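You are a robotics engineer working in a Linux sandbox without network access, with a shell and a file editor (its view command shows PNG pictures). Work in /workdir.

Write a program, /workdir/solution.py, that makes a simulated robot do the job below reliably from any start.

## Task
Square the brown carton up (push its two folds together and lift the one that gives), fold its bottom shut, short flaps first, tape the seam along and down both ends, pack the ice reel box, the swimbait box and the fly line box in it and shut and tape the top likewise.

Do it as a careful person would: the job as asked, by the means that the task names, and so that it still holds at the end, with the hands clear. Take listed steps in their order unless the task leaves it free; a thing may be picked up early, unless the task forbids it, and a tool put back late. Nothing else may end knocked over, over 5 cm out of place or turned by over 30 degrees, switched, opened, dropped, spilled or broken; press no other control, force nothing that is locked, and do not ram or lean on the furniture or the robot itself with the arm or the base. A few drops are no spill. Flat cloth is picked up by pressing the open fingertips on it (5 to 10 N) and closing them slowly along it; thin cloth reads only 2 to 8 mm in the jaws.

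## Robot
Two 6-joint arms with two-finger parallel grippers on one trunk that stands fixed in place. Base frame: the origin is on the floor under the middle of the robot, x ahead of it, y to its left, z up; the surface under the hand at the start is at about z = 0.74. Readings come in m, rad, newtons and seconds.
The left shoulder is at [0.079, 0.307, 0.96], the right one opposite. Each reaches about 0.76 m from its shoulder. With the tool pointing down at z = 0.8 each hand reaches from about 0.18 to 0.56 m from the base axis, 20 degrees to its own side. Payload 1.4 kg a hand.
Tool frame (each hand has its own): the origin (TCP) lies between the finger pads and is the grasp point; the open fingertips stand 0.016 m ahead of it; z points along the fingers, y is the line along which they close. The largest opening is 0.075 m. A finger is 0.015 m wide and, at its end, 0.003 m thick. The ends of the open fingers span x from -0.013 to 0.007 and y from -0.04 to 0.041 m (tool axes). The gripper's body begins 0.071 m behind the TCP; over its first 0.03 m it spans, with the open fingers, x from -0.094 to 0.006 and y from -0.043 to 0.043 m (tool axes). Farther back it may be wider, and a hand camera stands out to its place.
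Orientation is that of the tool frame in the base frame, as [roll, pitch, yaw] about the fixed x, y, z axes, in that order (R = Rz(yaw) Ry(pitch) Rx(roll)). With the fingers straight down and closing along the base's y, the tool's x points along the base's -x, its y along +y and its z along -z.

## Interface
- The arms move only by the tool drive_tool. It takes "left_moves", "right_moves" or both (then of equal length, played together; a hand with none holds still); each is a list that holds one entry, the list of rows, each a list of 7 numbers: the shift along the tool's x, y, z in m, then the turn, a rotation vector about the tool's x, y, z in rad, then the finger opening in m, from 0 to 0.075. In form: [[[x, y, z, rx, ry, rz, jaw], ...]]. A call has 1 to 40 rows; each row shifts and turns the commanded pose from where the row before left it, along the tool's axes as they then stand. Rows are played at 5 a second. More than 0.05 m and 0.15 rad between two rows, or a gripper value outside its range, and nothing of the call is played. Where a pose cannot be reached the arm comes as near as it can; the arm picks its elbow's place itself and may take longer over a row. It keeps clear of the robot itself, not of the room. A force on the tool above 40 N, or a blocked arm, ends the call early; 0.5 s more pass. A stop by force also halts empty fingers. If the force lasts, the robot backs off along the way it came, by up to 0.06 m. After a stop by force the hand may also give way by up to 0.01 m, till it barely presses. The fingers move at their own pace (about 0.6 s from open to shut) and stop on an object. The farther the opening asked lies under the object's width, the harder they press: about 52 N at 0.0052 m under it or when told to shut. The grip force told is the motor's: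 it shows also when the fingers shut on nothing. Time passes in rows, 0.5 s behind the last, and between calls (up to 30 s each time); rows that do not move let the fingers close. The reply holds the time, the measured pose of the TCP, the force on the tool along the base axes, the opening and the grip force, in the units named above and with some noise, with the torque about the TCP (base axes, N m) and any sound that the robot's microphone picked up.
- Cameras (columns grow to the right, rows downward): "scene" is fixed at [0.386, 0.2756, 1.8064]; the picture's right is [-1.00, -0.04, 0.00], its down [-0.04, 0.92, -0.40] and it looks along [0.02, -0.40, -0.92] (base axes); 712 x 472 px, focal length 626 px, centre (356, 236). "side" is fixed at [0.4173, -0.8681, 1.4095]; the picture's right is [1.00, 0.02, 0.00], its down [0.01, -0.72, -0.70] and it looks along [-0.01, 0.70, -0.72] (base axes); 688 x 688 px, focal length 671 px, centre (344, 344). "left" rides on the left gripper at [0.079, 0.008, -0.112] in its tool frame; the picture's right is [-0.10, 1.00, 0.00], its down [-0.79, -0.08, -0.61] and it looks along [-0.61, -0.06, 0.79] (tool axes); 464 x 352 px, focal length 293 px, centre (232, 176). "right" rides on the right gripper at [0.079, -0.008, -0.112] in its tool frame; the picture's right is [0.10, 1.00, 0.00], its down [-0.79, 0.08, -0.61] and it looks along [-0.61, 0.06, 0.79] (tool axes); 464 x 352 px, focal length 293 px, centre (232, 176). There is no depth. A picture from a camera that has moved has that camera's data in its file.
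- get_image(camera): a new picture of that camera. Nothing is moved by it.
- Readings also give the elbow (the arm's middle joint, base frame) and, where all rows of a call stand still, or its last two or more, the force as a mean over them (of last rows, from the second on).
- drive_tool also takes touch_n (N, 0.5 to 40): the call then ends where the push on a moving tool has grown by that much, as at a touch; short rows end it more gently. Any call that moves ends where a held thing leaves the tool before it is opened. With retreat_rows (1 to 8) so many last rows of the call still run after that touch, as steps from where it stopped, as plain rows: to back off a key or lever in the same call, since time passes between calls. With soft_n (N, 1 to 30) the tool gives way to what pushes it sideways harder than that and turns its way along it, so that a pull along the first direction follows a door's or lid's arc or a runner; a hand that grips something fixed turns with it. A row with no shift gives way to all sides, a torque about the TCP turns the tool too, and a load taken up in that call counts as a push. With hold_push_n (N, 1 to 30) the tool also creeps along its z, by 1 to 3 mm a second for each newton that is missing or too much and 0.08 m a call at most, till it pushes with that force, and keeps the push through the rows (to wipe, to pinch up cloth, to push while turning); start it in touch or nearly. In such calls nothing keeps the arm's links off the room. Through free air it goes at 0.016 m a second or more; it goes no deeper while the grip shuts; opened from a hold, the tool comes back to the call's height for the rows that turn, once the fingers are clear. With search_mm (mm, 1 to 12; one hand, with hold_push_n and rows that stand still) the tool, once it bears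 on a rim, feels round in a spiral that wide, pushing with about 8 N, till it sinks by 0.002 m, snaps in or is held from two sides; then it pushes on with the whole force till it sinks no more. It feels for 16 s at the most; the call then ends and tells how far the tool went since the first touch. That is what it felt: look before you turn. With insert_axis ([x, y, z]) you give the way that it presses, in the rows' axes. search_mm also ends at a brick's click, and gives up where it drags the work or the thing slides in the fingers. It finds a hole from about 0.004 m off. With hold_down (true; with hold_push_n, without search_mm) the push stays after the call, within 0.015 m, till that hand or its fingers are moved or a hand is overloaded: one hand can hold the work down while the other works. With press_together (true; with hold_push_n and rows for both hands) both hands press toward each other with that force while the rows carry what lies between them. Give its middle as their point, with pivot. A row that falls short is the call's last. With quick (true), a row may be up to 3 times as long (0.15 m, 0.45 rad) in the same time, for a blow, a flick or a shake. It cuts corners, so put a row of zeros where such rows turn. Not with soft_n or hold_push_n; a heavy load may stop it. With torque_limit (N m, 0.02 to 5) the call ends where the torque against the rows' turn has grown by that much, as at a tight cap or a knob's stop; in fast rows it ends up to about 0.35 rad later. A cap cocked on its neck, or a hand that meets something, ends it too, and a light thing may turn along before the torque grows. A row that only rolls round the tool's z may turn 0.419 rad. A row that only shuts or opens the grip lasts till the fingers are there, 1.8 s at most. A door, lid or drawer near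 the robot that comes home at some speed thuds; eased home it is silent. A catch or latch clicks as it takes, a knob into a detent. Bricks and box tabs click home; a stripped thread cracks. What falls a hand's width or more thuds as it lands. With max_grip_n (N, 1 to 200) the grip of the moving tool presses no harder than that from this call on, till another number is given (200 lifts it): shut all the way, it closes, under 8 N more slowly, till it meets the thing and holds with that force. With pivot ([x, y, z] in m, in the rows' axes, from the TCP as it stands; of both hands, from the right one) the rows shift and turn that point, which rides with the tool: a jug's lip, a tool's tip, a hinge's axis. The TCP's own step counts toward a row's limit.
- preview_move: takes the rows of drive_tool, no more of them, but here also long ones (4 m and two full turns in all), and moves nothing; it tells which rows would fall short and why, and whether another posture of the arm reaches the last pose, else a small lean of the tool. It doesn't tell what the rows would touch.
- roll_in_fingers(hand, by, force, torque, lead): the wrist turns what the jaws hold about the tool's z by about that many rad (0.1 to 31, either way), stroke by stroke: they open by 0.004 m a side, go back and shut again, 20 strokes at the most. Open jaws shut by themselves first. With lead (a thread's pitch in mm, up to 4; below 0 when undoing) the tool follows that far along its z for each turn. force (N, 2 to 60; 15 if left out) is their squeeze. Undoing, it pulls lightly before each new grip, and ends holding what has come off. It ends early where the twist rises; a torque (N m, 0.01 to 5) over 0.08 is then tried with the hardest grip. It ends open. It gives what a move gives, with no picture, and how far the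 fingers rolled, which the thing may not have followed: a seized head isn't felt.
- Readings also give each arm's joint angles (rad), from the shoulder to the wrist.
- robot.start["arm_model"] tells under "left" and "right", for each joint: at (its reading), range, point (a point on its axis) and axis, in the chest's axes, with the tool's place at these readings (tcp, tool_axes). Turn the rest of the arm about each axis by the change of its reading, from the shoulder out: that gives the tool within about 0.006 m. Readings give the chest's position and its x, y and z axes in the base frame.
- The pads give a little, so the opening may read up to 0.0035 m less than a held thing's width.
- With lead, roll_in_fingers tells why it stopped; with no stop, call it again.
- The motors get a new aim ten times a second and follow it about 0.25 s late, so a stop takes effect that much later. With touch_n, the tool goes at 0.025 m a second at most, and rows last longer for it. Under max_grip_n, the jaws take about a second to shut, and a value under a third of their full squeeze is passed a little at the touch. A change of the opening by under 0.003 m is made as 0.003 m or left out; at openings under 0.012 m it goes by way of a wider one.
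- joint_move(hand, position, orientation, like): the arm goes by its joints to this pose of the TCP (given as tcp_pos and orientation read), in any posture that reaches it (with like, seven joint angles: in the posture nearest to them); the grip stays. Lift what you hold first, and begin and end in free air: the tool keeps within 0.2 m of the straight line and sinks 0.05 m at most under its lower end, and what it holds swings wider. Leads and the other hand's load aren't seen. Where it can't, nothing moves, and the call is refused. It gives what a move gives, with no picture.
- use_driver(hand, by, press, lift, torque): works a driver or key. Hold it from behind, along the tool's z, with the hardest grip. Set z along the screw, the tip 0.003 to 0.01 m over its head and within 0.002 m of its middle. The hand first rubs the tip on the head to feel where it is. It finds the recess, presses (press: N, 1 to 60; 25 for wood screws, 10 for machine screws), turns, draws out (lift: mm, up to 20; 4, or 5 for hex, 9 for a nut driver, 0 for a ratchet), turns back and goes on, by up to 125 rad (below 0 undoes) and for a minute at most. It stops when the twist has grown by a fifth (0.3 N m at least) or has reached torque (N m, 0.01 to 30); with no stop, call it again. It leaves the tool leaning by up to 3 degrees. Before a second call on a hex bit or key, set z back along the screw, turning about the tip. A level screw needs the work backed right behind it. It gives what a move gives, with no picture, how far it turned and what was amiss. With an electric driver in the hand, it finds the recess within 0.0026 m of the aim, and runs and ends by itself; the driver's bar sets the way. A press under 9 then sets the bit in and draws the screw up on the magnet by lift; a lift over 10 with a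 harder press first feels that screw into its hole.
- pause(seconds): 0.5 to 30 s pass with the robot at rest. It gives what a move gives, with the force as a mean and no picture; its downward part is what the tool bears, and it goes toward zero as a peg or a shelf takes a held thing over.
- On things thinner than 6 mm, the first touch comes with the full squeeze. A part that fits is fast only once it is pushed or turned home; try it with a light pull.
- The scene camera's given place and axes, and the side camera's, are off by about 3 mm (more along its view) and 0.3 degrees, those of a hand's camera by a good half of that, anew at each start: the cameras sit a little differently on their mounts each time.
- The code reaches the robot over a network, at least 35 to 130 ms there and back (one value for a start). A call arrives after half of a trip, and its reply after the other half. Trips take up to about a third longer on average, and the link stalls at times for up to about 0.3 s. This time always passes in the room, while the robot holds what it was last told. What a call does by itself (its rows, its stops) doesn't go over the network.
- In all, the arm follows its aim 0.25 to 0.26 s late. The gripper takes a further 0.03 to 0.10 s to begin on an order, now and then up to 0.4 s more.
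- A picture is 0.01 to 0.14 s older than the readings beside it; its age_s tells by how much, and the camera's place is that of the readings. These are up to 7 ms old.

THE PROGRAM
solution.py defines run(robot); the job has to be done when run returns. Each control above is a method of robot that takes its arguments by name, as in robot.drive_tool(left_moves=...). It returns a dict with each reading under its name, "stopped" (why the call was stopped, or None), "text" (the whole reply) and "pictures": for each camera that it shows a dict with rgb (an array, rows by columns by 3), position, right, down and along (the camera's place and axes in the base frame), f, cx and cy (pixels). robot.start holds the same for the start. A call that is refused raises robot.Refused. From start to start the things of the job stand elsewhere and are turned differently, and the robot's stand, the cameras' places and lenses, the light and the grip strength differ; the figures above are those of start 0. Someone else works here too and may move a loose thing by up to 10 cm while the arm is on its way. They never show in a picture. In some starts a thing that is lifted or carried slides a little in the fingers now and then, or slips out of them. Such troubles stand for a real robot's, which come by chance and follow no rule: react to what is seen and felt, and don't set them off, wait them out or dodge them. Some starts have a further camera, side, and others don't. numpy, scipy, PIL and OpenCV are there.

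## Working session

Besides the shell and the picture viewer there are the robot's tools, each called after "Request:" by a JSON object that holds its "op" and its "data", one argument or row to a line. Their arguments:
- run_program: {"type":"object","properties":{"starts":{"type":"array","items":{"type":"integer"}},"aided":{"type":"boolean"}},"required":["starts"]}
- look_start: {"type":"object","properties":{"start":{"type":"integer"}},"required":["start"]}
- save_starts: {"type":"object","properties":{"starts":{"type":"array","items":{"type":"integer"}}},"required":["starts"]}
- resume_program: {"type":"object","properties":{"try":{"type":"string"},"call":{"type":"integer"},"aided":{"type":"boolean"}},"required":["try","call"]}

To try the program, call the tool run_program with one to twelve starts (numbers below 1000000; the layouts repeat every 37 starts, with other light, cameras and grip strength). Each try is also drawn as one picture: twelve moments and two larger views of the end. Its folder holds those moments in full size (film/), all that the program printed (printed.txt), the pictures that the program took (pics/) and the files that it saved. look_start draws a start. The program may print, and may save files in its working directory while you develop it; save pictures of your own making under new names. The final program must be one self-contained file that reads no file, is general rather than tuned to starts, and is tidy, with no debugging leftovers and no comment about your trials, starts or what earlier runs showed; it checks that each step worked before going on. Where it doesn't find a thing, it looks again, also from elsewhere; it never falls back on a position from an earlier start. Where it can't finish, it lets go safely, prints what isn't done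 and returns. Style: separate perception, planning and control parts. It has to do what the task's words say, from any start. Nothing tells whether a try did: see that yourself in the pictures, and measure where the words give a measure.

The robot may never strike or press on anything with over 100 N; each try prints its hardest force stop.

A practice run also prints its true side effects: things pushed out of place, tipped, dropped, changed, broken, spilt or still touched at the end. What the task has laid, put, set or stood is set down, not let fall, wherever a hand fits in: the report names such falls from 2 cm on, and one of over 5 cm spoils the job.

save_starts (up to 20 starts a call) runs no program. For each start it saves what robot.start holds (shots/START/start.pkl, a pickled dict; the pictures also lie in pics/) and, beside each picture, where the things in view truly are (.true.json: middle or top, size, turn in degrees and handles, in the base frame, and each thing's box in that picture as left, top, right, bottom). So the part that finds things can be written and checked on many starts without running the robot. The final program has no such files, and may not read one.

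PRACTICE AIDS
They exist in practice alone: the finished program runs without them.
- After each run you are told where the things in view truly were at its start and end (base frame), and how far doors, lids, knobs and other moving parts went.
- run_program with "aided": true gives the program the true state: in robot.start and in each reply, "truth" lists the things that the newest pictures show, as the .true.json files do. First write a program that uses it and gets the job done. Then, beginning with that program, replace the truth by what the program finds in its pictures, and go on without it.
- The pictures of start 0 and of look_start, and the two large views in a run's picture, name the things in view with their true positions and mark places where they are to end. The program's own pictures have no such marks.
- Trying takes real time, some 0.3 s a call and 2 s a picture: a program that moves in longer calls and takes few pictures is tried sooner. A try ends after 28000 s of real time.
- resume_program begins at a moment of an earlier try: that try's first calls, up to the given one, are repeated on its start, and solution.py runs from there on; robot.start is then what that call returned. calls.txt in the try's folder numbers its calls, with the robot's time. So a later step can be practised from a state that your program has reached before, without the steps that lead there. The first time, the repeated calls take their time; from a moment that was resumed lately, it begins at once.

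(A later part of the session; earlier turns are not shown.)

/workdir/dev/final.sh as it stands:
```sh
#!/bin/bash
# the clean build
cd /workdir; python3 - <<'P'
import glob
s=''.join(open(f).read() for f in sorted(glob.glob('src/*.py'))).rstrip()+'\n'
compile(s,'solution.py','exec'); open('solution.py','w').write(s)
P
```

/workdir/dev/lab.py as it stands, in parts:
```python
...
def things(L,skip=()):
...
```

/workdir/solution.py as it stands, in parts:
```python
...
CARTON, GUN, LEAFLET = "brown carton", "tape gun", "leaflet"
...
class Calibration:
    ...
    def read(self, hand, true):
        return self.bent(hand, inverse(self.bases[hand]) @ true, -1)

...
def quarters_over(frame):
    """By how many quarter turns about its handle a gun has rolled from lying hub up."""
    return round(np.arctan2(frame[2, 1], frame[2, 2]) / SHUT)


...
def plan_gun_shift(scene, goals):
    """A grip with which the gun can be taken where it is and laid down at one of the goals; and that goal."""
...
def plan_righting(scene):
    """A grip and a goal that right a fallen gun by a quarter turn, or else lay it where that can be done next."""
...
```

```bash
cd /workdir; cat src/60_rig.py; cat dev/wrap.py
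```

```text
# ----------------------------------------------------------------------------------------------
# Control: the arms
# ----------------------------------------------------------------------------------------------

ROW_TIME, MOST_ROWS = 0.2, 40


def thinned(start, path, shift, turn):
    """Few of a way's poses, with about this shift or turn between them."""
    poses = np.array([start, *path])
    distance, angle = gap(poses[:-1], poses[1:])
    cost = np.append(0, np.cumsum(np.maximum(np.maximum(distance / shift, angle / turn), 1e-6)))
    places = np.interp(np.linspace(0, cost[-1], int(np.ceil(1.05 * cost[-1])) + 1)[1:], cost, np.arange(len(poses)))
    return [between(poses[k], poses[k + 1], place - k)
            for place, k in zip(places, np.minimum(places.astype(int), len(poses) - 2))]


class Rig:
    """The robot, driven by the true poses of its hands."""

    def __init__(self, robot, scene):
        self.robot, self.scene, self.reading = robot, scene, robot.start
        self.calibration = Calibration(robot.start)
        self.sent = {hand: read_pose(robot.start, hand) for hand in HANDS}
        self.openings = dict.fromkeys(HANDS, OPEN)
        self.held, self.fallen, self.heard = {}, set(), []
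        eyes = [picture["position"] for camera, picture in robot.start["pictures"].items() if camera not in HANDS]
        self.rests = {hand: plan_rest(hand, eyes) for hand in HANDS}

    def at(self, hand):
        return self.calibration.true(hand, read_pose(self.reading, hand))

    def gap(self, hand):
        return self.reading[hand + "_finger_gap"]

    def force(self, hand):
        return np.array(self.reading[hand + "_contact_force"])

    def load(self, hand):
        if hand in self.held:
            name, grip = self.held[hand]
            return self.scene.things[name].load(grip)

    def balls(self, hand):
        return arm_balls(hand, self.at(hand), self.gap(hand), self.load(hand))

    def view(self, camera, picture=None):
        picture = picture or self.robot.get_image(camera=camera)["pictures"][camera]
        return View(camera, picture, self.calibration, [arm_balls(h, self.at(h), self.gap(h)) for h in HANDS])

    def bearing(self, hand, tools):
        """The poses to aim at, so that a heavy load does not pull the hand down from these."""
        name, grip = self.held.get(hand, (None, None))
        return pressing(hand, tools, GUN_WEIGHT * Z, apply(inverse(grip), GUN_WEIGHT_POINT)) if name == GUN else tools

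    def follow(self, paths, speed=0.1, spin=0.6, still=0, **options):
        """Move hands together through equally many poses each. Gives whether a wanted touch has ended the move."""
        aims = {hand: np.array([self.sent[hand], *self.calibration.read(hand, self.bearing(hand, np.array(path)))])
                for hand, path in paths.items()}
        distance, angle = np.max([gap(path[:-1], path[1:]) for path in aims.values()], axis=0)
        counts = np.ceil(np.maximum(distance / speed, angle / spin) / ROW_TIME - 0.02).astype(int)
        steps = [(k, (n + 1) / count) for k, count in enumerate(counts) for n in range(count)]
        steps += [(len(counts) - 1, 1)] * max(still, not steps)
        for first in range(0, len(steps), MOST_ROWS):
            moves = {}
            for hand, path in aims.items():
                rows = []
                for k, share in steps[first:first + MOST_ROWS]:
                    aim = between(path[k], path[k + 1], share)
                    step, self.sent[hand] = inverse(self.sent[hand]) @ aim, aim
                    rows.append([float(value) for value in (*step[:3, 3], *rotvec_of(step), self.openings[hand])])
                moves[hand + "_moves"] = [rows]
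            trouble = self.call(self.robot.drive_tool, **moves, **options)
            if trouble:
                self.sent.update({hand: read_pose(self.reading, hand) for hand in paths})
                if "touch_n" in options and "as was asked" in trouble:
                    return True
                raise Mishap(trouble)
        return False

    def lower(self, hand, tools, leeway=0.008):
        """Take a hand gently down through some poses; it may bear on something only at about the last one's height."""
        if self.follow({hand: tools}, 0.03, touch_n=10) and self.at(hand)[2, 3] > tools[-1][2, 3] + leeway:
            raise Mishap(f"the {hand} hand has met something on its way down")

    def call(self, control, **arguments):
        """Gives what has cut the call short, if anything."""
        try:
            self.reading = control(**arguments)
        except self.robot.Refused as refusal:
            return "refused: " + str(refusal)
        lines, trouble = self.reading["text"].split("\n"), self.reading["stopped"]
        self.heard += [sound for line in lines if line.startswith("heard") for sound in re.findall(r"\w+", line)]
        if trouble:
            self.sent = {hand: read_pose(self.reading, hand) for hand in HANDS}
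        for hand, (name, grip) in list(self.held.items()):
            thing, frame = self.scene.things[name], self.at(hand) @ inverse(grip)
            if self.gap(hand) < 0.012 or f"({hand} hand): the held thing left" in str(trouble):
                self.fallen.add(self.release(hand))
                frame, trouble = thing.resting(frame), f"the {name} has slipped out of the fingers"
            self.scene.put(at(thing, frame))
        return trouble or next((line for line in lines if "out of reach" in line), None)

    def hold(self, hand, name, grip, tool):
        """Note that a hand has taken a thing with its tool at a pose, and give the pose at which the thing lay."""
        self.held[hand] = name, grip
        self.fallen.discard(name)
        return tool @ inverse(grip)

    def release(self, hand):
        """Note that a hand carries its load no longer, and give the load's name."""
        return self.held.pop(hand)[0]

    def play(self, *strokes, **manner):
        return self.follow({stroke.hand: stroke.aims() for stroke in strokes}, **manner)

    def pause(self, seconds):
        if trouble := self.call(self.robot.pause, seconds=seconds):
            raise Mishap(trouble)

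    def set_fingers(self, hand, opening, force=200, rows=4):
        self.openings[hand] = opening
        trouble = self.call(self.robot.drive_tool, max_grip_n=force,
                            **{hand + "_moves": [[[0.0] * 6 + [float(opening)]] * rows]})
        if trouble and "left the tool" not in trouble:
            raise Mishap(trouble)

    def rooms(self, hand, opening):
        """The clearances of an arm from each thing, the table and the robot, as a function of its tool's poses."""
        load, other = self.load(hand), self.balls(OTHER[hand])
        scene = self.scene.without(*[name for name, _ in self.held.values()])
        groups = [scene.blocks(*set(scene.things) - {name}) for name in scene.things] + [[TABLE_BLOCK]]
        groups += [scene.carton.blocks()] if CARTON in scene.things else []

        def rooms(tools):
            balls = arm_balls(hand, tools, opening, load)
            from_things = [clearance(balls, group) for group in groups]
            return np.stack([*from_things, own_room(balls), spacing(balls, other) - 0.03], -1)

        return rooms

    def travel(self, hand, goal, opening=None):
        """Take a hand through free air to a pose; the other arm makes way if it has to."""
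        opening = self.openings[hand] if opening is None else opening
        self.make_way(hand, [goal])
        rooms = self.rooms(hand, self.gap(hand) if hand in self.held else max(opening, self.gap(hand)))
        path = free_path(hand, self.at(hand), goal, rooms)
        if path is None:
            raise Mishap(f"the {hand} arm finds no free way")
        self.openings[hand] = opening
        speed, spin = (0.16, 0.55) if hand in self.held else (0.24, 0.72)
        self.follow({hand: thinned(self.at(hand), path, speed * ROW_TIME, spin * ROW_TIME)}, speed, spin, still=1)
        distance, angle = gap(self.sent[hand], read_pose(self.reading, hand))
        if distance > 0.02 and hand not in self.held:
            raise Mishap(f"something holds the {hand} hand back")
        if (distance > 0.004 or angle > 2 * DEG) and hand not in self.held:
            self.sent[hand] = read_pose(self.reading, hand)
            self.follow({hand: [goal]}, still=1)

    def make_way(self, hand, tools):
        """Draw the other arm back if it is idle and near any of these poses."""
        other = OTHER[hand]
        near = spacing(arm_balls(hand, np.array(tools), OPEN, self.load(hand)), self.balls(other)).min() < 0.06
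        if near and other not in self.held and not self.resting(other):
            self.rest(other)

    def resting(self, hand):
        return gap(self.at(hand), self.rests[hand])[0] < 0.03

    def rest(self, *hands):
        for hand in hands:
            if not self.resting(hand):
                self.travel(hand, self.rests[hand])

    def withdraw(self):
        """Stop pressing with both hands at once, and back each out of whatever it has stopped in."""
        with contextlib.suppress(Mishap):
            self.follow({hand: [self.at(hand)] for hand in HANDS}, 0.06)
        scene = self.scene.without(*[name for name, _ in self.held.values()])
        for hand in HANDS:
            if hand not in self.held and self.reading[hand + "_gripper_force"] > 2 and self.gap(hand) > BOARD / 3:
                self.set_fingers(hand, min(self.gap(hand) + 0.025, OPEN))
        for hand in sorted(HANDS, key=lambda hand: hand not in self.held):
            if self.rooms(hand, self.gap(hand))(self.at(hand)).min() < 0.02:
                way = plan_withdrawal(scene, hand, self.at(hand), self.gap(hand), self.balls(OTHER[hand]),
                                      self.load(hand))
                with contextlib.suppress(Mishap):
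                    self.follow({hand: [way]}, 0.06)



# ======================= development wrapper (not part of the program) =======================
import pickle, sys, types, glob, time, traceback, os, builtins
np.set_printoptions(precision=3, suppress=True, linewidth=220)
def wrap(angle, period=2 * np.pi): return (angle + period / 2) % period - period / 2
class Dev:
    truth = {}; fresh = (); calls = 0; clock = 0; log = None; job = None; nview = 0
def dlog(*a):
    print(f'[{Dev.calls} {Dev.clock:.0f}s]', *a, file=Dev.log, flush=True)
class Spy:
    def __init__(s, robot):
        s.robot = robot; s.start = robot.start; s.Refused = robot.Refused; s.note(robot.start)
        if NO_SIDE and 'side' in s.start.get('pictures', {}):
            s.start = dict(s.start); s.start['pictures'] = {k: v for k, v in s.start['pictures'].items() if k != 'side'}
    def note(s, r):
        Dev.clock = r.get('clock', Dev.clock)
        for t in r.get('truth') or []:
            n = t['name'].replace('red ', ''); o = Dev.truth.get(n)
            if o and (n in ITEMS or n == GUN) and n not in [v[0] for v in (Dev.job.rig.held.values() if Dev.job else ())] and (np.linalg.norm(np.subtract(t['centre'], o['centre'])) > .004 or abs(t['yaw'] - o['yaw']) > 3):
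                dlog('   MOVED', n, o['centre'], o['yaw'], '->', t['centre'], t['yaw'], t['tilt'])
        for t in r.get('truth') or []: Dev.truth[t['name'].replace('brown carton ', '').replace('red ', '')] = t
        Dev.fresh = [t['name'].replace('brown carton ', '').replace('red ', '') for t in r.get('truth') or []]
    def __getattr__(s, name):
        def call(**kw):
            r = getattr(s.robot, name)(**kw); Dev.calls += 1; s.note(r)
            if name != 'get_image':
                ex = [l for l in r['text'].split('\n') if l and not l.startswith(('left_', 'right_', 'clock', 'chest', 'left joints', 'right joints', 'stops so far'))]
                if ex: dlog('   !', ex)
            return r
        return call
def state():
    T = Dev.truth
    if 'brown carton' not in T: return ''
    g = lambda n: (f"{T[n]['now']:.0f}" + ('' if n in Dev.fresh else '?')) if n in T else '-'
    c = T['brown carton']
    return f"w{g('right wall')} b " + ' '.join(g(n + ' bottom flap') for n in ('left', 'right', 'front', 'back')) + ' t ' + ' '.join(g(n + ' top flap') for n in ('left', 'right', 'front', 'back')) + f" @{c['centre'][0]:.3f},{c['centre'][1]:.3f},{c['centre'][2]:.3f} y{c['yaw']:.0f} t{c['tilt']:.0f}"
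def xyy(f): return f"({f[0,3]:.3f},{f[1,3]:.3f},{f[2,3]:.3f},{heading(f[:3,0])/DEG:.0f})"
def error(thing):
    T = Dev.truth
    if thing.name not in T: return 'no truth'
    t = T[thing.name]; stale = '' if thing.name in Dev.fresh else '(stale)'
    if thing.name == CARTON:
        mine = [thing.blocks()[k].frame[:3, 3] for k in (6, 9)]
        e = min((m - t['centre'] for m in mine), key=np.linalg.norm)
        ax = np.array(T['front bottom flap']['axis']) if 'front bottom flap' in T else swung(X, Y, t['yaw'] * DEG)
        return f"err{(1000*e).round(1)} {wrap(heading(thing.frame[:3,0])-heading(ax),np.pi)/DEG:+.1f}d lean{thing.lean/DEG:.1f} up{(thing.upper/DEG).round()} {stale} {state()}"
    return f"err{(1000*(thing.frame[:3,3]-t['centre'])).round(1)} {wrap(heading(thing.frame[:3,0])-t['yaw']*DEG,2*np.pi if thing.name==GUN else np.pi)/DEG:+.1f}d tilt{t['tilt']} {stale}"
def caller(skip=('follow', 'play', 'f', 'travel', 'look', 'rest', 'make_way')):
    f = sys._getframe(2); names = []
    while f and f.f_code.co_name in skip: names.append(f.f_code.co_name); f = f.f_back
    return f'{f.f_code.co_name}:{f.f_lineno}' + ('>travel' if 'travel' in names else '')
def patch(cls, name, after):
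    old = getattr(cls, name)
    def f(s, *a, **k):
        r = old(s, *a, **k); after(s, r, *a, **k); return r
    setattr(cls, name, f)
def true_blocks():
    out = {}
    for n, t in Dev.truth.items():
        if 'pivot' in t:
            c, a = np.array(t['centre']), unit(np.array(t['axis'], float)); o = c - t['pivot']; o = unit(o - a * (o @ a))
            short = n.split()[0] in ('left', 'right')
            size = (FLAP, (0.143 if short else 0.213), BOARD) if 'flap' in n else ((0.15, 0.0934, BOARD) if short else (0.22, 0.101, BOARD))
            out[''.join(w[0] for w in n.split()) + ('' if n in Dev.fresh else '?')] = Block(pose(c, np.column_stack([o, a, cross(o, a)])), size)
        elif n in ITEMS and t['tilt'] < 10: out[n[:3]] = Block(upright(vec(*t['centre']), t['yaw'] * DEG), ITEMS[n][1])
        elif n == GUN and t['tilt'] < 10:
            for k, b in enumerate(moved(upright(vec(*t['centre']), t['yaw'] * DEG), tape_gun().solids)): out[f'gun{min(k,2)}' + "'" * (k - 2)] = b
    out['table'] = TABLE_BLOCK
    return out
def contacts(rig, h, near=.003):
    balls = rig.balls(h); o = ''
    for n, b in true_blocks().items():
        if h in rig.held and n[:3] in rig.held[h][0]: continue
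        d = b.distance(balls[:, :3]) - balls[:, 3]
        for g, sl in (('f', FINGERS), ('P', PALM), ('L', LINKS), ('H', slice(59, None))):
            if len(d[sl]) and d[sl].min() < near: k = d[sl].argmin(); o += f" {g}{k % 15 if g == 'f' else k}:{n}{1000*d[sl].min():+.0f}"
    return o
def after_follow(s, r, paths, *a, **k):
    o = caller()
    for h in paths:
        d = inverse(s.sent[h]) @ read_pose(s.reading, h)
        o += f" | {h[0]}{s.at(h)[:3,3]} e{(1000*(read_pose(s.reading,h)[:3,3]-s.sent[h][:3,3])).round()} {np.linalg.norm(rotvec_of(d))/DEG:.1f}d F{s.force(h).round()} g{1000*s.gap(h):.0f}{contacts(s, h)}"
        if h in s.held and s.held[h][0] in Dev.fresh:
            n, g = s.held[h]; f = s.at(h) @ inverse(g); o += f" held{(1000 * (np.array(Dev.truth[n]['centre']) - f[:3, 3]) @ s.at(h)[:3, :3]).round()}"
    dlog(o + (roller_note(s) if 'right' in paths else ''), '' if 'travel' in o else state())
patch(Rig, 'follow', after_follow)
_follow = Rig.follow
def f(s, paths, *a, **k):
    who = caller().split(':')[0]; n = len(next(iter(paths.values())))
    if who not in SPLIT.split(',') or n < 4 or 'travel' in caller(): return _follow(s, paths, *a, **k)
    for i in range(0, n, 2):
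        r = _follow(s, {h: p[i:i + 2] for h, p in paths.items()}, *a, **k)
        if KEEP_VIEWS:
            c = 'side' if 'side' in s.calibration.cameras else 'scene'
            cv2.imwrite(f'snap_{Dev.calls:04d}.png', np.asarray(s.robot.get_image(camera=c)['pictures'][c]['rgb'], np.uint8)[..., ::-1])
    return r
Rig.follow = f
patch(Rig, 'set_fingers', lambda s, r, h, *a, **k: dlog('fingers', h, f"{1000*s.gap(h):.1f}mm {s.reading[h+'_gripper_force']}N"))
patch(Rig, 'pause', lambda s, r, *a: dlog('pause', a, state()))
patch(Lookout, 'locate', lambda s, r, name, views, *a: dlog('LOC', name, xyy(r.frame), [v.camera[:2] for v in views], error(r)))
patch(Lookout, 'search', lambda s, r, thing, *a: dlog('FOUND', r.name, xyy(r.frame), error(r)))
patch(Lookout, 'inspect_flaps', lambda s, r, *a: dlog('FLAPS', xyy(s.scene.carton.frame), error(s.scene.carton)))
patch(Calibration, 'fit', lambda s, r, *a: dlog('CAL', r.hits, r.shown, [(s.offsets[h] / DEG).round(1) for h in HANDS], error(r.thing)))
_view_init = View.__init__
def view_init(s, camera, picture, calibration, arms):
    _view_init(s, camera, picture, calibration, arms)
    s.recipe = (int(np.asarray(picture['rgb'], np.int64).sum()), {k: v for k, v in picture.items() if k != 'rgb'}, [np.float32(a) for a in arms])
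View.__init__ = view_init
def keep(kind, *what):
    with open('fits.pkl', 'ab') as h: Dump(h).dump((Dev.calls, kind, dict(Dev.truth), *what))
_refined = refined
def after_load(s, g, hand, *a, **k):
    n = s.rig.held[hand][0]; t = Dev.truth.get(n); f = s.scene.things[n].frame; o = ''
    if t:
        o = f"err{(1000*(f[:3,3]-t['centre']) @ f[:3,:3]).round(1)}"
        if n == GUN: o += f" handle{(1000*(apply(f,HANDLE)-t['handles'][0]) @ f[:3,:3]).round(1)}"
    dlog('LOAD', n, g[:3, 3].round(4), g[:3, 2].round(3), o, '' if n in Dev.fresh else '(stale)')
patch(Lookout, 'inspect_load', after_load)
def refined(views, thing, *a):
    fit = _refined(views, thing, *a)
    if sys._getframe(1).f_code.co_name in ('glance', '<genexpr>', 'inspect_flaps', 'inspect_load') and sys._getframe(2).f_code.co_name != 'find':
        dlog('   fit', thing.name, fit.hits, fit.shown, f'{fit.share:.2f}'); keep('refined', views, thing, a, fit.thing)
    return fit
_find = find
def find(views, thing, *a):
    fit = _find(views, thing, *a); dlog('   find', thing.name, fit.hits, fit.shown, f'{fit.share:.2f}', len(views)); keep('find', views, thing, a, fit.thing); return fit
_wfr = with_flap_read
def with_flap_read(views, carton, index, hiding, trust=2.0):
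    r = _wfr(views, carton, index, hiding, trust)
    if abs(r.upper[index] - carton.upper[index]) > 12 * DEG: dlog('   flap', index, round(carton.upper[index] / DEG), '->', round(r.upper[index] / DEG)); keep('flap', views, carton, (hiding, index, trust), r)
    return r
class Dump(pickle.Pickler):
    def persistent_id(s, o):
        if isinstance(o, Spy): return 'robot'
        if isinstance(o, View): return ('view', o.camera, o.frame, *o.recipe)
        if isinstance(o, (type, types.FunctionType)) and globals().get(o.__name__) is o: return o.__name__
    def reducer_override(s, o):
        if globals().get(type(o).__name__) is type(o) and hasattr(o, '__dict__') and type(o).__module__ == Dev.__module__: return (object.__new__, (type(o),), o.__dict__)
        return NotImplemented
def dump(o, f):
    with open(f, 'wb') as h: Dump(h).dump(o)
    np.savetxt(f[:-3] + 'key', state_key(o[0].rig.reading))
def state_key(r): return vec(r['clock'] / 1000, *r['left_tcp_pos'], *r['right_tcp_pos'], *r['left_joint angles'], *r['right_joint angles'])
def undump(f, robot=None):
    class U(pickle.Unpickler):
        def persistent_load(s, p): return robot if p == 'robot' else globals()[p]
    return U(open(f, 'rb')).load()
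def run(robot):
    Dev.log = open('log.txt', 'w'); spy = Spy(robot); first = 0; t0 = time.time()
    if robot.start['clock'] > 0:
        f = os.environ.get('STATE') or RESUME
        if not f.endswith('pkl'):
            f = min(glob.glob('/workdir/runs/*/state_*.key'), key=lambda p: np.abs(np.loadtxt(p) - state_key(robot.start)).sum())[:-3] + 'pkl'
            print('state', f[14:], np.abs(np.loadtxt(f[:-3] + 'key') - state_key(robot.start)).sum().round(3))
        job, first, Dev.calls, Dev.truth = undump(f, spy); job.rig.reading = robot.start if 'left_tcp_pos' in robot.start else job.rig.reading
        Dev.fresh = (); job.rig.calibration.take(job.rig.calibration.values)
    else: job = Job(spy)
    Dev.job = job
    for k, (name, step) in enumerate(job.steps()):
        if k < first: continue
        if k >= STOP_BEFORE: break
        job.rig.pause(0.5); dump((job, k, Dev.calls, Dev.truth), f'state_{k}.pkl'); dlog('=====', k, name, f'real={time.time()-t0:.0f}')
        try: step()
        except Exception:
            tb = traceback.extract_tb(sys.exc_info()[2]); print('FAILED', k, name, repr(sys.exc_info()[1]), '<'.join(f'{f.name}:{f.lineno}' for f in tb[::-1][:6])); return
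    job.rig.pause(0.5); dump((job, k + (k < STOP_BEFORE), Dev.calls, Dev.truth), f'state_{k + (k < STOP_BEFORE)}.pkl')
    print(f'end call {Dev.calls} t={Dev.clock:.0f} real={time.time()-t0:.0f}', state())
_print = builtins.print
def print(*a, **k):
    _print(*a, **k)
    if 'file' not in k and Dev.log: _print('PRINT', *a, file=Dev.log, flush=True)
def revive(robot, f):
    """For experiments at any call: the job of an earlier state, with the hands where they are now."""
    Dev.log = open('log.txt', 'w'); spy = Spy(robot)
    job, _, _, truth = undump('/workdir/runs/' + f, spy); Dev.truth = {**truth, **Dev.truth}; Dev.job = job; rig = job.rig; rig.calibration.take(rig.calibration.values)
    rig.reading = robot.start if 'left_tcp_pos' in robot.start else spy.pause(seconds=.5)
    rig.sent = {h: read_pose(rig.reading, h) for h in HANDS}
    rig.openings = {h: 0 if rig.reading[h + '_gripper_force'] > 2 else min(rig.gap(h), OPEN) for h in HANDS}
    return job
_tape_contrasts = tape_contrasts if 'tape_contrasts' in globals() else None
def tape_contrasts(*a):
    r = _tape_contrasts(*a); dlog('TAPE', r.round(2)); return r
def roller_note(rig):
    if rig.held.get('right', [0])[0] != GUN or GUN not in Dev.truth or 'handles' not in Dev.truth[GUN]: return ''
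    F = inverse(rig.scene.carton.frame); g = F @ rig.at('right') @ inverse(rig.held['right'][1]); t = Dev.truth[GUN]
    c, h = (apply(F, vec(*p)) for p in (t['centre'], t['handles'][0]))
    a = np.arctan2((c - h)[2], (c - h)[0]) - np.arctan2(.017, .091); r = c + ROLLER[0] * swung(X, Z, a) + ROLLER[1] * swung(Z, -X, a)
    return f" roller{(1000*apply(g, ROLLER)).round()} true{(1000*r).round()}" if abs(r[1]) < .03 and abs(r[0]) < .2 else ''
import warnings
warnings.showwarning = lambda m, *a, **k: Dev.log and dlog('WARN', m, [f"{f.name}:{f.lineno}" for f in traceback.extract_stack()[-7:-2]])

# line coverage
COVER = set()
def start_cover():
    mon, me = sys.monitoring, start_cover.__code__.co_filename
    def line(code, n):
        if code.co_filename == me: COVER.add(n)
        return mon.DISABLE
    mon.use_tool_id(3, 'cover'); mon.register_callback(3, mon.events.LINE, line); mon.set_events(3, mon.events.LINE)
_run = run
def covered(fn):
    def g(robot):
        start_cover()
        try: return fn(robot)
        finally: open('cover.txt', 'w').write(' '.join(map(str, sorted(COVER))))
    return g
run = covered(_run)
```

```bash
cd /workdir; cat dev/ed.py; python3 - <<'P'
import sys; sys.path.insert(0,'dev')
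s=open('src/70_job.py').read()
old='''        scene = self.scene
        try:
            grip, goal = plan_righting(scene) if quarters_over(scene.things[GUN].frame) else plan_gun_shift(scene, goals)
'''
new='''        scene, fallen_over = self.scene, quarters_over(self.scene.things[GUN].frame)
        try:
            grip, goal = plan_righting(scene) if fallen_over else plan_gun_shift(scene, goals)
'''
assert old in s
open('src/70_job.py','w').write(s.replace(old,new))
P
bash dev/final.sh; python3 dev/lint.py; wc solution.py; cp solution.py clean_105.py
```

```text
import os;os.chdir('/workdir')
import glob
def F(f): return glob.glob('src/'+f+'*')[0] if f[0].isdigit() else f
def sub(f,old,new):
    f=F(f);s=open(f).read();assert s.count(old)==1,(f,old,s.count(old));open(f,'w').write(s.replace(old,new))
def cut(f,a,b,new):
    f=F(f);s=open(f).read();assert s.count(a)==1,(f,a,s.count(a));i=s.index(a);j=s.index(b,i+1) if b else len(s);open(f,'w').write(s[:i]+new+s[j:])
unused []
local unused sliding_ways {'_hand'}
3263 lines; >120: 0 >125: 0 max 120
dups []
  3262  19455 166849 solution.py
```

Request:
{"op": "run_program", "data": {
  "starts": [224,225,226,227,228,229,230,231,232,233,251,256]
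}}

```text
start 224: the program ran to its end; ended at 1134 s after 632 calls; force stops 0; side effects: none; picture: runs/105_start224/film.png
truly, at the start (base frame, m): ice reel box middle [0.359, 0.145, 0.76], turned -146.0 degrees; brown carton inside top [0.289, -0.216, 0.818], turned -59.0 degrees; swimbait box middle [0.218, 0.112, 0.755], turned -65.0 degrees; fly line box middle [0.562, 0.115, 0.757], turned -133.0 degrees; brown carton left wall middle [0.309, -0.163, 0.748], turned to 2.0 degrees (shut 90.0, open 0.0); brown carton left bottom flap middle [0.237, -0.207, 0.748], turned to 0.0 degrees (shut 90.0, open 0.0); brown carton front bottom flap middle [0.251, -0.239, 0.742], turned to 0.0 degrees (shut 90.0, open 0.0); brown carton left top flap middle [0.382, -0.12, 0.748], turned to 0.0 degrees (shut 90.0, open 0.0); brown carton front top flap middle [0.404, -0.148, 0.742], turned to 0.0 degrees (shut 90.0, open 0.0); brown carton back wall middle [0.404, -0.322, 0.751], turned to 178.0 degrees (shut 90.0, open 0.0); brown carton back bottom flap middle [0.328, -0.368, 0.751], turned to 0.0 degrees (shut 90.0, open 0.0); brown carton back top flap middle [0.481, -0.277, 0.751], turned to 0.0 degrees (shut 90.0, open 0.0); brown carton right wall middle [0.423, -0.352, 0.744], turned to 2.0 degrees (shut 90.0, open 0.0); brown carton right bottom flap middle [0.35, -0.396, 0.744], turned to -0.0 degrees (shut 90.0, open 0.0); brown carton right top flap middle [0.495, -0.309, 0.744], turned to -0.0 degrees (shut 90.0, open 0.0); red tape gun middle [0.364, -0.546, 0.769], turned 10.0 degrees
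truly, at the end (base frame, m): brown carton middle [0.475, -0.13, 0.792], turned -40.0 degrees; brown carton back top flap middle [0.406, -0.223, 0.843], turned to 90.3 degrees (shut 90.0, open 0.0); red tape gun middle [0.363, -0.553, 0.769], turned 13.0 degrees; brown carton back wall middle [0.381, -0.252, 0.792], turned to 92.6 degrees (shut 90.0, open 0.0); brown carton right top flap middle [0.483, -0.24, 0.839], turned to 90.0 degrees (shut 90.0, open 0.0); brown carton left top flap middle [0.372, -0.143, 0.839], turned to 90.1 degrees (shut 90.0, open 0.0); brown carton front top flap middle [0.45, -0.159, 0.843], turned to 90.3 degrees (shut 90.0, open 0.0); brown carton right wall middle [0.514, -0.263, 0.792], turned to 87.4 degrees (shut 90.0, open 0.0)
truly, parts that move: brown carton left wall turns from 90 (shut) to 0 (open) degrees: 2 at the start, 2 to 135 on the way, 87.4 at the end; brown carton left bottom flap turns from 90 (shut) to 0 (open) degrees: 0 at the start, -5.2 to 145.7 on the way, 89.7 at the end; brown carton front bottom flap turns from 90 (shut) to 0 (open) degrees: 0 at the start, -0.8 to 90.3 on the way, 90 at the end; brown carton left top flap turns from 90 (shut) to 0 (open) degrees: 0 at the start, 0 to 148.7 on the way, 90.1 at the end; brown carton front top flap turns from 90 (shut) to 0 (open) degrees: 0 at the start, 0 to 90.3 on the way, 90.3 at the end; brown carton back wall turns from 90 (shut) to 0 (open) degrees: 178 at the start, 45 to 178 on the way, 92.6 at the end; brown carton back bottom flap turns from 90 (shut) to 0 (open) degrees: 0 at the start, 0 to 90.3 on the way, 90 at the end; brown carton back top flap turns from 90 (shut) to 0 (open) degrees: 0 at the start, -1.5 to 90.4 on the way, 90.3 at the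 end
The carton is packed and taped shut.

start 225: the program ran to its end; ended at 1836 s after 1030 calls; force stops 0; side effects: none; picture: runs/105_start225/film.png
truly, at the start (base frame, m): brown carton middle [0.522, -0.019, 0.742], turned -105.0 degrees; ice reel box middle [0.389, 0.238, 0.76], turned 14.0 degrees; brown carton inside top [0.479, -0.007, 0.818], turned -105.0 degrees; swimbait box middle [0.551, 0.292, 0.755], turned -155.0 degrees; fly line box middle [0.743, 0.189, 0.757], turned 152.0 degrees; brown carton back bottom flap middle [0.396, -0.14, 0.751], turned to 0.0 degrees (shut 90.0, open 0.0); brown carton left bottom flap middle [0.449, 0.038, 0.748], turned to 0.0 degrees (shut 90.0, open 0.0); brown carton front bottom flap middle [0.436, 0.005, 0.742], turned to 0.0 degrees (shut 90.0, open 0.0); brown carton back wall middle [0.482, -0.163, 0.751], turned to 178.0 degrees (shut 90.0, open 0.0); brown carton left wall middle [0.531, 0.015, 0.748], turned to 2.0 degrees (shut 90.0, open 0.0); brown carton back top flap middle [0.567, -0.187, 0.751], turned to 0.0 degrees (shut 90.0, open 0.0); brown carton left top flap middle [0.613, -0.008, 0.748], turned to 0.0 degrees (shut 90.0, open 0.0); brown carton front top flap middle [0.607, -0.043, 0.742], turned to 0.0 degrees (shut 90.0, open 0.0)
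truly, at the end (base frame, m): brown carton middle [0.467, -0.121, 0.792], turned -38.0 degrees; brown carton back wall middle [0.378, -0.247, 0.792], turned to 92.6 degrees (shut 90.0, open 0.0); brown carton back top flap middle [0.402, -0.217, 0.843], turned to 90.3 degrees (shut 90.0, open 0.0); brown carton right top flap middle [0.48, -0.23, 0.839], turned to 90.1 degrees (shut 90.0, open 0.0); red tape gun middle [0.516, -0.396, 0.769], turned 11.0 degrees; brown carton left top flap middle [0.365, -0.138, 0.839], turned to 90.3 degrees (shut 90.0, open 0.0); brown carton right wall middle [0.511, -0.252, 0.792], turned to 87.4 degrees (shut 90.0, open 0.0); brown carton front top flap middle [0.443, -0.151, 0.843], turned to 90.3 degrees (shut 90.0, open 0.0); brown carton left wall middle [0.334, -0.116, 0.792], turned to 87.4 degrees (shut 90.0, open 0.0); brown carton front bottom flap middle [0.443, -0.151, 0.742], turned to 90.0 degrees (shut 90.0, open 0.0)
truly, parts that move: brown carton back bottom flap turns from 90 (shut) to 0 (open) degrees: 0 at the start, 0 to 90.3 on the way, 90 at the end; brown carton left bottom flap turns from 90 (shut) to 0 (open) degrees: 0 at the start, -5.3 to 150.3 on the way, 89.7 at the end; brown carton front bottom flap turns from 90 (shut) to 0 (open) degrees: 0 at the start, -1.1 to 90.3 on the way, 90 at the end; brown carton back wall turns from 90 (shut) to 0 (open) degrees: 178 at the start, 45 to 178 on the way, 92.6 at the end; brown carton left wall turns from 90 (shut) to 0 (open) degrees: 2 at the start, 2 to 135 on the way, 87.4 at the end; brown carton back top flap turns from 90 (shut) to 0 (open) degrees: 0 at the start, -1 to 90.4 on the way, 90.3 at the end; brown carton left top flap turns from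 90 (shut) to 0 (open) degrees: 0 at the start, 0 to 148.7 on the way, 90.3 at the end; brown carton front top flap turns from 90 (shut) to 0 (open) degrees: 0 at the start, 0 to 90.3 on the way, 90.3 at the end
trying again: the tape has parted
trying again: the tape has parted
The carton is packed and taped shut.

start 226: the program ran to its end; ended at 1298 s after 747 calls; force stops 0; side effects: none; picture: runs/105_start226/film.png
truly, at the start (base frame, m): brown carton middle [0.342, -0.228, 0.742], turned -72.0 degrees; ice reel box middle [0.275, -0.032, 0.76], turned 180.0 degrees; brown carton inside top [0.299, -0.242, 0.818], turned -72.0 degrees; swimbait box middle [0.41, 0.169, 0.755], turned -56.0 degrees; fly line box middle [0.445, 0.015, 0.757], turned 175.0 degrees; brown carton back bottom flap middle [0.303, -0.398, 0.751], turned to 0.0 degrees (shut 90.0, open 0.0); brown carton front bottom flap middle [0.257, -0.255, 0.742], turned to 0.0 degrees (shut 90.0, open 0.0); brown carton left bottom flap middle [0.25, -0.221, 0.748], turned to 0.0 degrees (shut 90.0, open 0.0); brown carton back wall middle [0.388, -0.371, 0.751], turned to 178.0 degrees (shut 90.0, open 0.0); brown carton right bottom flap middle [0.318, -0.43, 0.744], turned to -0.0 degrees (shut 90.0, open 0.0); brown carton left wall middle [0.331, -0.195, 0.748], turned to 2.0 degrees (shut 90.0, open 0.0); brown carton right wall middle [0.399, -0.404, 0.744], turned to 2.0 degrees (shut 90.0, open 0.0); brown carton back top flap middle [0.472, -0.343, 0.751], turned to 0.0 degrees (shut 90.0, open 0.0); brown carton front top flap middle [0.426, -0.201, 0.742], turned to 0.0 degrees (shut 90.0, open 0.0); brown carton left top flap middle [0.412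, -0.169, 0.748], turned to 0.0 degrees (shut 90.0, open 0.0); brown carton right top flap middle [0.48, -0.378, 0.744], turned to -0.0 degrees (shut 90.0, open 0.0)
truly, at the end (base frame, m): brown carton middle [0.465, -0.128, 0.792], turned -41.0 degrees; brown carton back top flap middle [0.393, -0.219, 0.843], turned to 90.3 degrees (shut 90.0, open 0.0); brown carton back wall middle [0.368, -0.248, 0.792], turned to 92.6 degrees (shut 90.0, open 0.0); brown carton right top flap middle [0.471, -0.238, 0.839], turned to 90.0 degrees (shut 90.0, open 0.0); red tape gun middle [0.418, -0.603, 0.769], turned 10.0 degrees; brown carton left top flap middle [0.362, -0.138, 0.839], turned to 90.1 degrees (shut 90.0, open 0.0); brown carton right wall middle [0.5, -0.262, 0.792], turned to 87.4 degrees (shut 90.0, open 0.0); brown carton front top flap middle [0.439, -0.157, 0.843], turned to 90.3 degrees (shut 90.0, open 0.0); brown carton back bottom flap middle [0.393, -0.219, 0.742], turned to 90.0 degrees (shut 90.0, open 0.0); brown carton left wall middle [0.332, -0.114, 0.792], turned to 87.4 degrees (shut 90.0, open 0.0); brown carton front bottom flap middle [0.439, -0.157, 0.742], turned to 90.0 degrees (shut 90.0, open 0.0)
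truly, parts that move: brown carton back bottom flap turns from 90 (shut) to 0 (open) degrees: 0 at the start, 0 to 90.4 on the way, 90 at the end; brown carton front bottom flap turns from 90 (shut) to 0 (open) degrees: 0 at the start, -1.5 to 90.3 on the way, 90 at the end; brown carton left bottom flap turns from 90 (shut) to 0 (open) degrees: 0 at the start, -5.3 to 145.2 on the way, 89.7 at the end; brown carton back wall turns from 90 (shut) to 0 (open) degrees: 178 at the start, 45 to 178 on the way, 92.6 at the end; brown carton right bottom flap turns from 90 (shut) to 0 (open) degrees: -0 at the start, -1.2 to 146.3 on the way, 89.7 at the end; brown carton left wall turns from 90 (shut) to 0 (open) degrees: 2 at the start, 2 to 135 on the way, 87.4 at the end; brown carton right wall turns from 90 (shut) to 0 (open) degrees: 2 at the start, 2 to 135 on the way, 87.4 at the end; brown carton back top flap turns from 90 (shut) to 0 (open) degrees: 0 at the start, -1.6 to 90.3 on the way, 90.3 at the end
trying again: the swimbait box is not where it was
trying again: the left hand has met something on its way down
The carton is packed and taped shut.

start 227: the program ran to its end; ended at 1129 s after 629 calls; force stops 0; side effects: none; picture: runs/105_start227/film.png
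truly, at the start (base frame, m): brown carton middle [0.411, -0.037, 0.742], turned -76.0 degrees; ice reel box middle [0.404, 0.22, 0.76], turned -75.0 degrees; brown carton inside top [0.367, -0.048, 0.818], turned -76.0 degrees; swimbait box middle [0.392, 0.356, 0.755], turned 152.0 degrees; fly line box middle [0.561, 0.262, 0.757], turned 23.0 degrees; brown carton left bottom flap middle [0.32, -0.024, 0.748], turned to 0.0 degrees (shut 90.0, open 0.0); brown carton front bottom flap middle [0.325, -0.059, 0.742], turned to 0.0 degrees (shut 90.0, open 0.0); brown carton left wall middle [0.402, -0.003, 0.748], turned to 2.0 degrees (shut 90.0, open 0.0); brown carton back bottom flap middle [0.362, -0.205, 0.751], turned to 0.0 degrees (shut 90.0, open 0.0); brown carton left top flap middle [0.484, 0.018, 0.748], turned to 0.0 degrees (shut 90.0, open 0.0); brown carton front top flap middle [0.497, -0.015, 0.742], turned to 0.0 degrees (shut 90.0, open 0.0); brown carton back wall middle [0.448, -0.183, 0.751], turned to 178.0 degrees (shut 90.0, open 0.0); brown carton right bottom flap middle [0.374, -0.238, 0.744], turned to -0.0 degrees (shut 90.0, open 0.0); brown carton right wall middle [0.456, -0.217, 0.744], turned to 2.0 degrees (shut 90.0, open 0.0); brown carton back top flap middle [0.534, -0.161, 0.751], turned to 0.0 degrees (shut 90.0, open 0.0); brown carton right top flap middle [0.539, -0.196, 0.744], turned to -0.0 degrees (shut 90.0, open 0.0)
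truly, at the end (base frame, m): brown carton middle [0.468, -0.124, 0.792], turned -40.0 degrees; red tape gun middle [0.41, -0.401, 0.769], turned 12.0 degrees; brown carton back top flap middle [0.399, -0.216, 0.843], turned to 90.3 degrees (shut 90.0, open 0.0); brown carton back wall middle [0.374, -0.246, 0.792], turned to 92.6 degrees (shut 90.0, open 0.0); brown carton right top flap middle [0.477, -0.233, 0.839], turned to 90.1 degrees (shut 90.0, open 0.0); brown carton left top flap middle [0.365, -0.136, 0.839], turned to 90.2 degrees (shut 90.0, open 0.0); brown carton front top flap middle [0.443, -0.153, 0.843], turned to 90.3 degrees (shut 90.0, open 0.0); brown carton right wall middle [0.507, -0.256, 0.792], turned to 87.4 degrees (shut 90.0, open 0.0); brown carton back bottom flap middle [0.399, -0.216, 0.742], turned to 90.0 degrees (shut 90.0, open 0.0); brown carton left wall middle [0.335, -0.113, 0.792], turned to 87.4 degrees (shut 90.0, open 0.0); brown carton front bottom flap middle [0.443, -0.153, 0.742], turned to 90.0 degrees (shut 90.0, open 0.0)
truly, parts that move: brown carton left bottom flap turns from 90 (shut) to 0 (open) degrees: 0 at the start, -5.3 to 148.2 on the way, 89.7 at the end; brown carton front bottom flap turns from 90 (shut) to 0 (open) degrees: 0 at the start, 0 to 90.3 on the way, 90 at the end; brown carton left wall turns from 90 (shut) to 0 (open) degrees: 2 at the start, 2 to 135 on the way, 87.4 at the end; brown carton back bottom flap turns from 90 (shut) to 0 (open) degrees: 0 at the start, 0 to 90.3 on the way, 90 at the end; brown carton left top flap turns from 90 (shut) to 0 (open) degrees: 0 at the start, 0 to 147.4 on the way, 90.2 at the end; brown carton front top flap turns from 90 (shut) to 0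 (open) degrees: 0 at the start, 0 to 90.3 on the way, 90.3 at the end; brown carton back wall turns from 90 (shut) to 0 (open) degrees: 178 at the start, 45 to 178 on the way, 92.6 at the end; brown carton right bottom flap turns from 90 (shut) to 0 (open) degrees: -0 at the start, -0 to 147.4 on the way, 89.7 at the end
The carton is packed and taped shut.

start 228: the program ran to its end; ended at 1338 s after 811 calls; force stops 0; side effects: none; picture: runs/105_start228/film.png
truly, at the start (base frame, m): ice reel box middle [0.385, 0.119, 0.76], turned -17.0 degrees; brown carton inside top [0.471, -0.097, 0.818], turned -70.0 degrees; swimbait box middle [0.479, 0.261, 0.755], turned 169.0 degrees; fly line box middle [0.648, 0.121, 0.757], turned -174.0 degrees; brown carton left bottom flap middle [0.421, -0.078, 0.748], turned to 0.0 degrees (shut 90.0, open 0.0); brown carton front bottom flap middle [0.43, -0.113, 0.742], turned to 0.0 degrees (shut 90.0, open 0.0); brown carton left wall middle [0.501, -0.049, 0.748], turned to 2.0 degrees (shut 90.0, open 0.0); brown carton back bottom flap middle [0.481, -0.253, 0.751], turned to 0.0 degrees (shut 90.0, open 0.0); brown carton right bottom flap middle [0.497, -0.285, 0.744], turned to -0.0 degrees (shut 90.0, open 0.0); brown carton back wall middle [0.564, -0.223, 0.751], turned to 178.0 degrees (shut 90.0, open 0.0); brown carton left top flap middle [0.581, -0.02, 0.748], turned to 0.0 degrees (shut 90.0, open 0.0); brown carton front top flap middle [0.597, -0.052, 0.742], turned to 0.0 degrees (shut 90.0, open 0.0); brown carton right wall middle [0.576, -0.256, 0.744], turned to 2.0 degrees (shut 90.0, open 0.0); brown carton back top flap middle [0.648, -0.193, 0.751], turned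 to 0.0 degrees (shut 90.0, open 0.0); brown carton right top flap middle [0.656, -0.227, 0.744], turned to -0.0 degrees (shut 90.0, open 0.0)
truly, at the end (base frame, m): brown carton middle [0.464, -0.128, 0.866], turned 143.0 degrees; ice reel box middle [0.418, 0.376, 0.76], turned 12.0 degrees; brown carton inside top [0.418, -0.189, 0.911], turned 143.0 degrees; swimbait box middle [0.479, 0.261, 0.755], turned 169.0 degrees; fly line box middle [0.648, 0.121, 0.757], turned -174.0 degrees; brown carton back wall middle [0.367, -0.247, 0.866], turned to 92.6 degrees (shut 90.0, open 0.0); brown carton back bottom flap middle [0.389, -0.216, 0.917], turned to 90.3 degrees (shut 90.0, open 0.0); brown carton left bottom flap middle [0.475, -0.23, 0.913], turned to 90.0 degrees (shut 90.0, open 0.0); brown carton right bottom flap middle [0.355, -0.144, 0.913], turned to 90.0 degrees (shut 90.0, open 0.0); brown carton back top flap middle [0.367, -0.246, 0.778], turned to 0.2 degrees (shut 90.0, open 0.0); brown carton left wall middle [0.505, -0.254, 0.866], turned to 87.4 degrees (shut 90.0, open 0.0); brown carton front bottom flap middle [0.441, -0.158, 0.917], turned to 90.3 degrees (shut 90.0, open 0.0); brown carton right wall middle [0.326, -0.12, 0.866], turned to 87.4 degrees (shut 90.0, open 0.0); red tape gun middle [0.51, -0.488, 0.769], turned 55.0 degrees; brown carton left top flap middle [0.505, -0.254, 0.782], turned to 0.0 degrees (shut 90.0, open 0.0); brown carton right top flap middle [0.326, -0.12, 0.782], turned to -0.0 degrees (shut 90.0, open 0.0)
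truly, parts that move: brown carton left bottom flap turns from 90 (shut) to 0 (open) degrees: 0 at the start, -5.2 to 146.9 on the way, 90 at the end; brown carton front bottom flap turns from 90 (shut) to 0 (open) degrees: 0 at the start, 0 to 90.3 on the way, 90.3 at the end; brown carton left wall turns from 90 (shut) to 0 (open) degrees: 2 at the start, 2 to 135 on the way, 87.4 at the end; brown carton back bottom flap turns from 90 (shut) to 0 (open) degrees: 0 at the start, 0 to 90.3 on the way, 90.3 at the end; brown carton right bottom flap turns from 90 (shut) to 0 (open) degrees: -0 at the start, -0.7 to 147.4 on the way, 90 at the end; brown carton back wall turns from 90 (shut) to 0 (open) degrees: 178 at the start, 45 to 178 on the way, 92.6 at the end; brown carton left top flap turns from 90 (shut) to 0 (open) degrees: 0 at the start, 0 to 0 on the way, 0 at the end; brown carton front top flap turns from 90 (shut) to 0 (open) degrees: 0 at the start, 0 to 4.1 on the way, 1.5 at the end
trying again: the tape has parted
trying again: the tape has parted
trying again: the tape has parted
trying again: the tape has parted
trying again: the tape has parted
trying again: the tape has parted
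trying again: the tape has parted
trying again: the tape has parted
trying again: the tape has parted
Giving up: too many attempts have failed. Not done: taping the bottom, turning the carton over, packing the ice reel box, packing the fly line box, packing the swimbait box, folding the top's short flaps, folding the top's long flaps, taping the top, putting the tape gun back.

start 229: the program ran to its end; ended at 1276 s after 769 calls; force stops 0; side effects: none; picture: runs/105_start229/film.png
truly, at the start (base frame, m): ice reel box middle [0.281, 0.12, 0.76], turned 81.0 degrees; brown carton inside top [0.281, -0.25, 0.818], turned -47.0 degrees; swimbait box middle [0.391, 0.06, 0.755], turned -91.0 degrees; fly line box middle [0.483, 0.015, 0.757], turned 31.0 degrees; brown carton back wall middle [0.416, -0.329, 0.751], turned to 178.0 degrees (shut 90.0, open 0.0); brown carton front bottom flap middle [0.249, -0.28, 0.742], turned to 0.0 degrees (shut 90.0, open 0.0); brown carton back bottom flap middle [0.351, -0.39, 0.751], turned to 0.0 degrees (shut 90.0, open 0.0); brown carton left wall middle [0.29, -0.194, 0.748], turned to 2.0 degrees (shut 90.0, open 0.0); brown carton left bottom flap middle [0.228, -0.252, 0.748], turned to 0.0 degrees (shut 90.0, open 0.0); brown carton right wall middle [0.44, -0.355, 0.744], turned to 2.0 degrees (shut 90.0, open 0.0); brown carton right bottom flap middle [0.378, -0.413, 0.744], turned to -0.0 degrees (shut 90.0, open 0.0); brown carton front top flap middle [0.378, -0.159, 0.742], turned to 0.0 degrees (shut 90.0, open 0.0); brown carton back top flap middle [0.481, -0.268, 0.751], turned to 0.0 degrees (shut 90.0, open 0.0); brown carton left top flap middle [0.352, -0.136, 0.748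], turned to 0.0 degrees (shut 90.0, open 0.0); red tape gun middle [0.364, -0.596, 0.769], turned 10.0 degrees; carton leaflet middle [0.7, -0.201, 0.873], turned -80.0 degrees
truly, at the end (base frame, m): brown carton middle [0.464, -0.119, 0.792], turned -40.0 degrees; red tape gun middle [0.364, -0.6, 0.769], turned 11.0 degrees; brown carton back wall middle [0.371, -0.241, 0.792], turned to 92.6 degrees (shut 90.0, open 0.0)
truly, parts that move: brown carton back wall turns from 90 (shut) to 0 (open) degrees: 178 at the start, 45 to 178 on the way, 92.6 at the end; brown carton front bottom flap turns from 90 (shut) to 0 (open) degrees: 0 at the start, -0.5 to 90.3 on the way, 90 at the end; brown carton back bottom flap turns from 90 (shut) to 0 (open) degrees: 0 at the start, -0.4 to 90.3 on the way, 90 at the end; brown carton left wall turns from 90 (shut) to 0 (open) degrees: 2 at the start, 2 to 135 on the way, 87.4 at the end; brown carton left bottom flap turns from 90 (shut) to 0 (open) degrees: 0 at the start, -5.2 to 146.3 on the way, 89.7 at the end; brown carton right wall turns from 90 (shut) to 0 (open) degrees: 2 at the start, 2 to 135 on the way, 87.4 at the end; brown carton right bottom flap turns from 90 (shut) to 0 (open) degrees: -0 at the start, -0.5 to 148.7 on the way, 89.7 at the end; brown carton front top flap turns from 90 (shut) to 0 (open) degrees: 0 at the start, -0.6 to 90.3 on the way, 90.3 at the end
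trying again: the left hand has met something on its way down
The carton is packed and taped shut.

start 230: the program ran to its end; ended at 1305 s after 743 calls; force stops 0; side effects: none; picture: runs/105_start230/film.png
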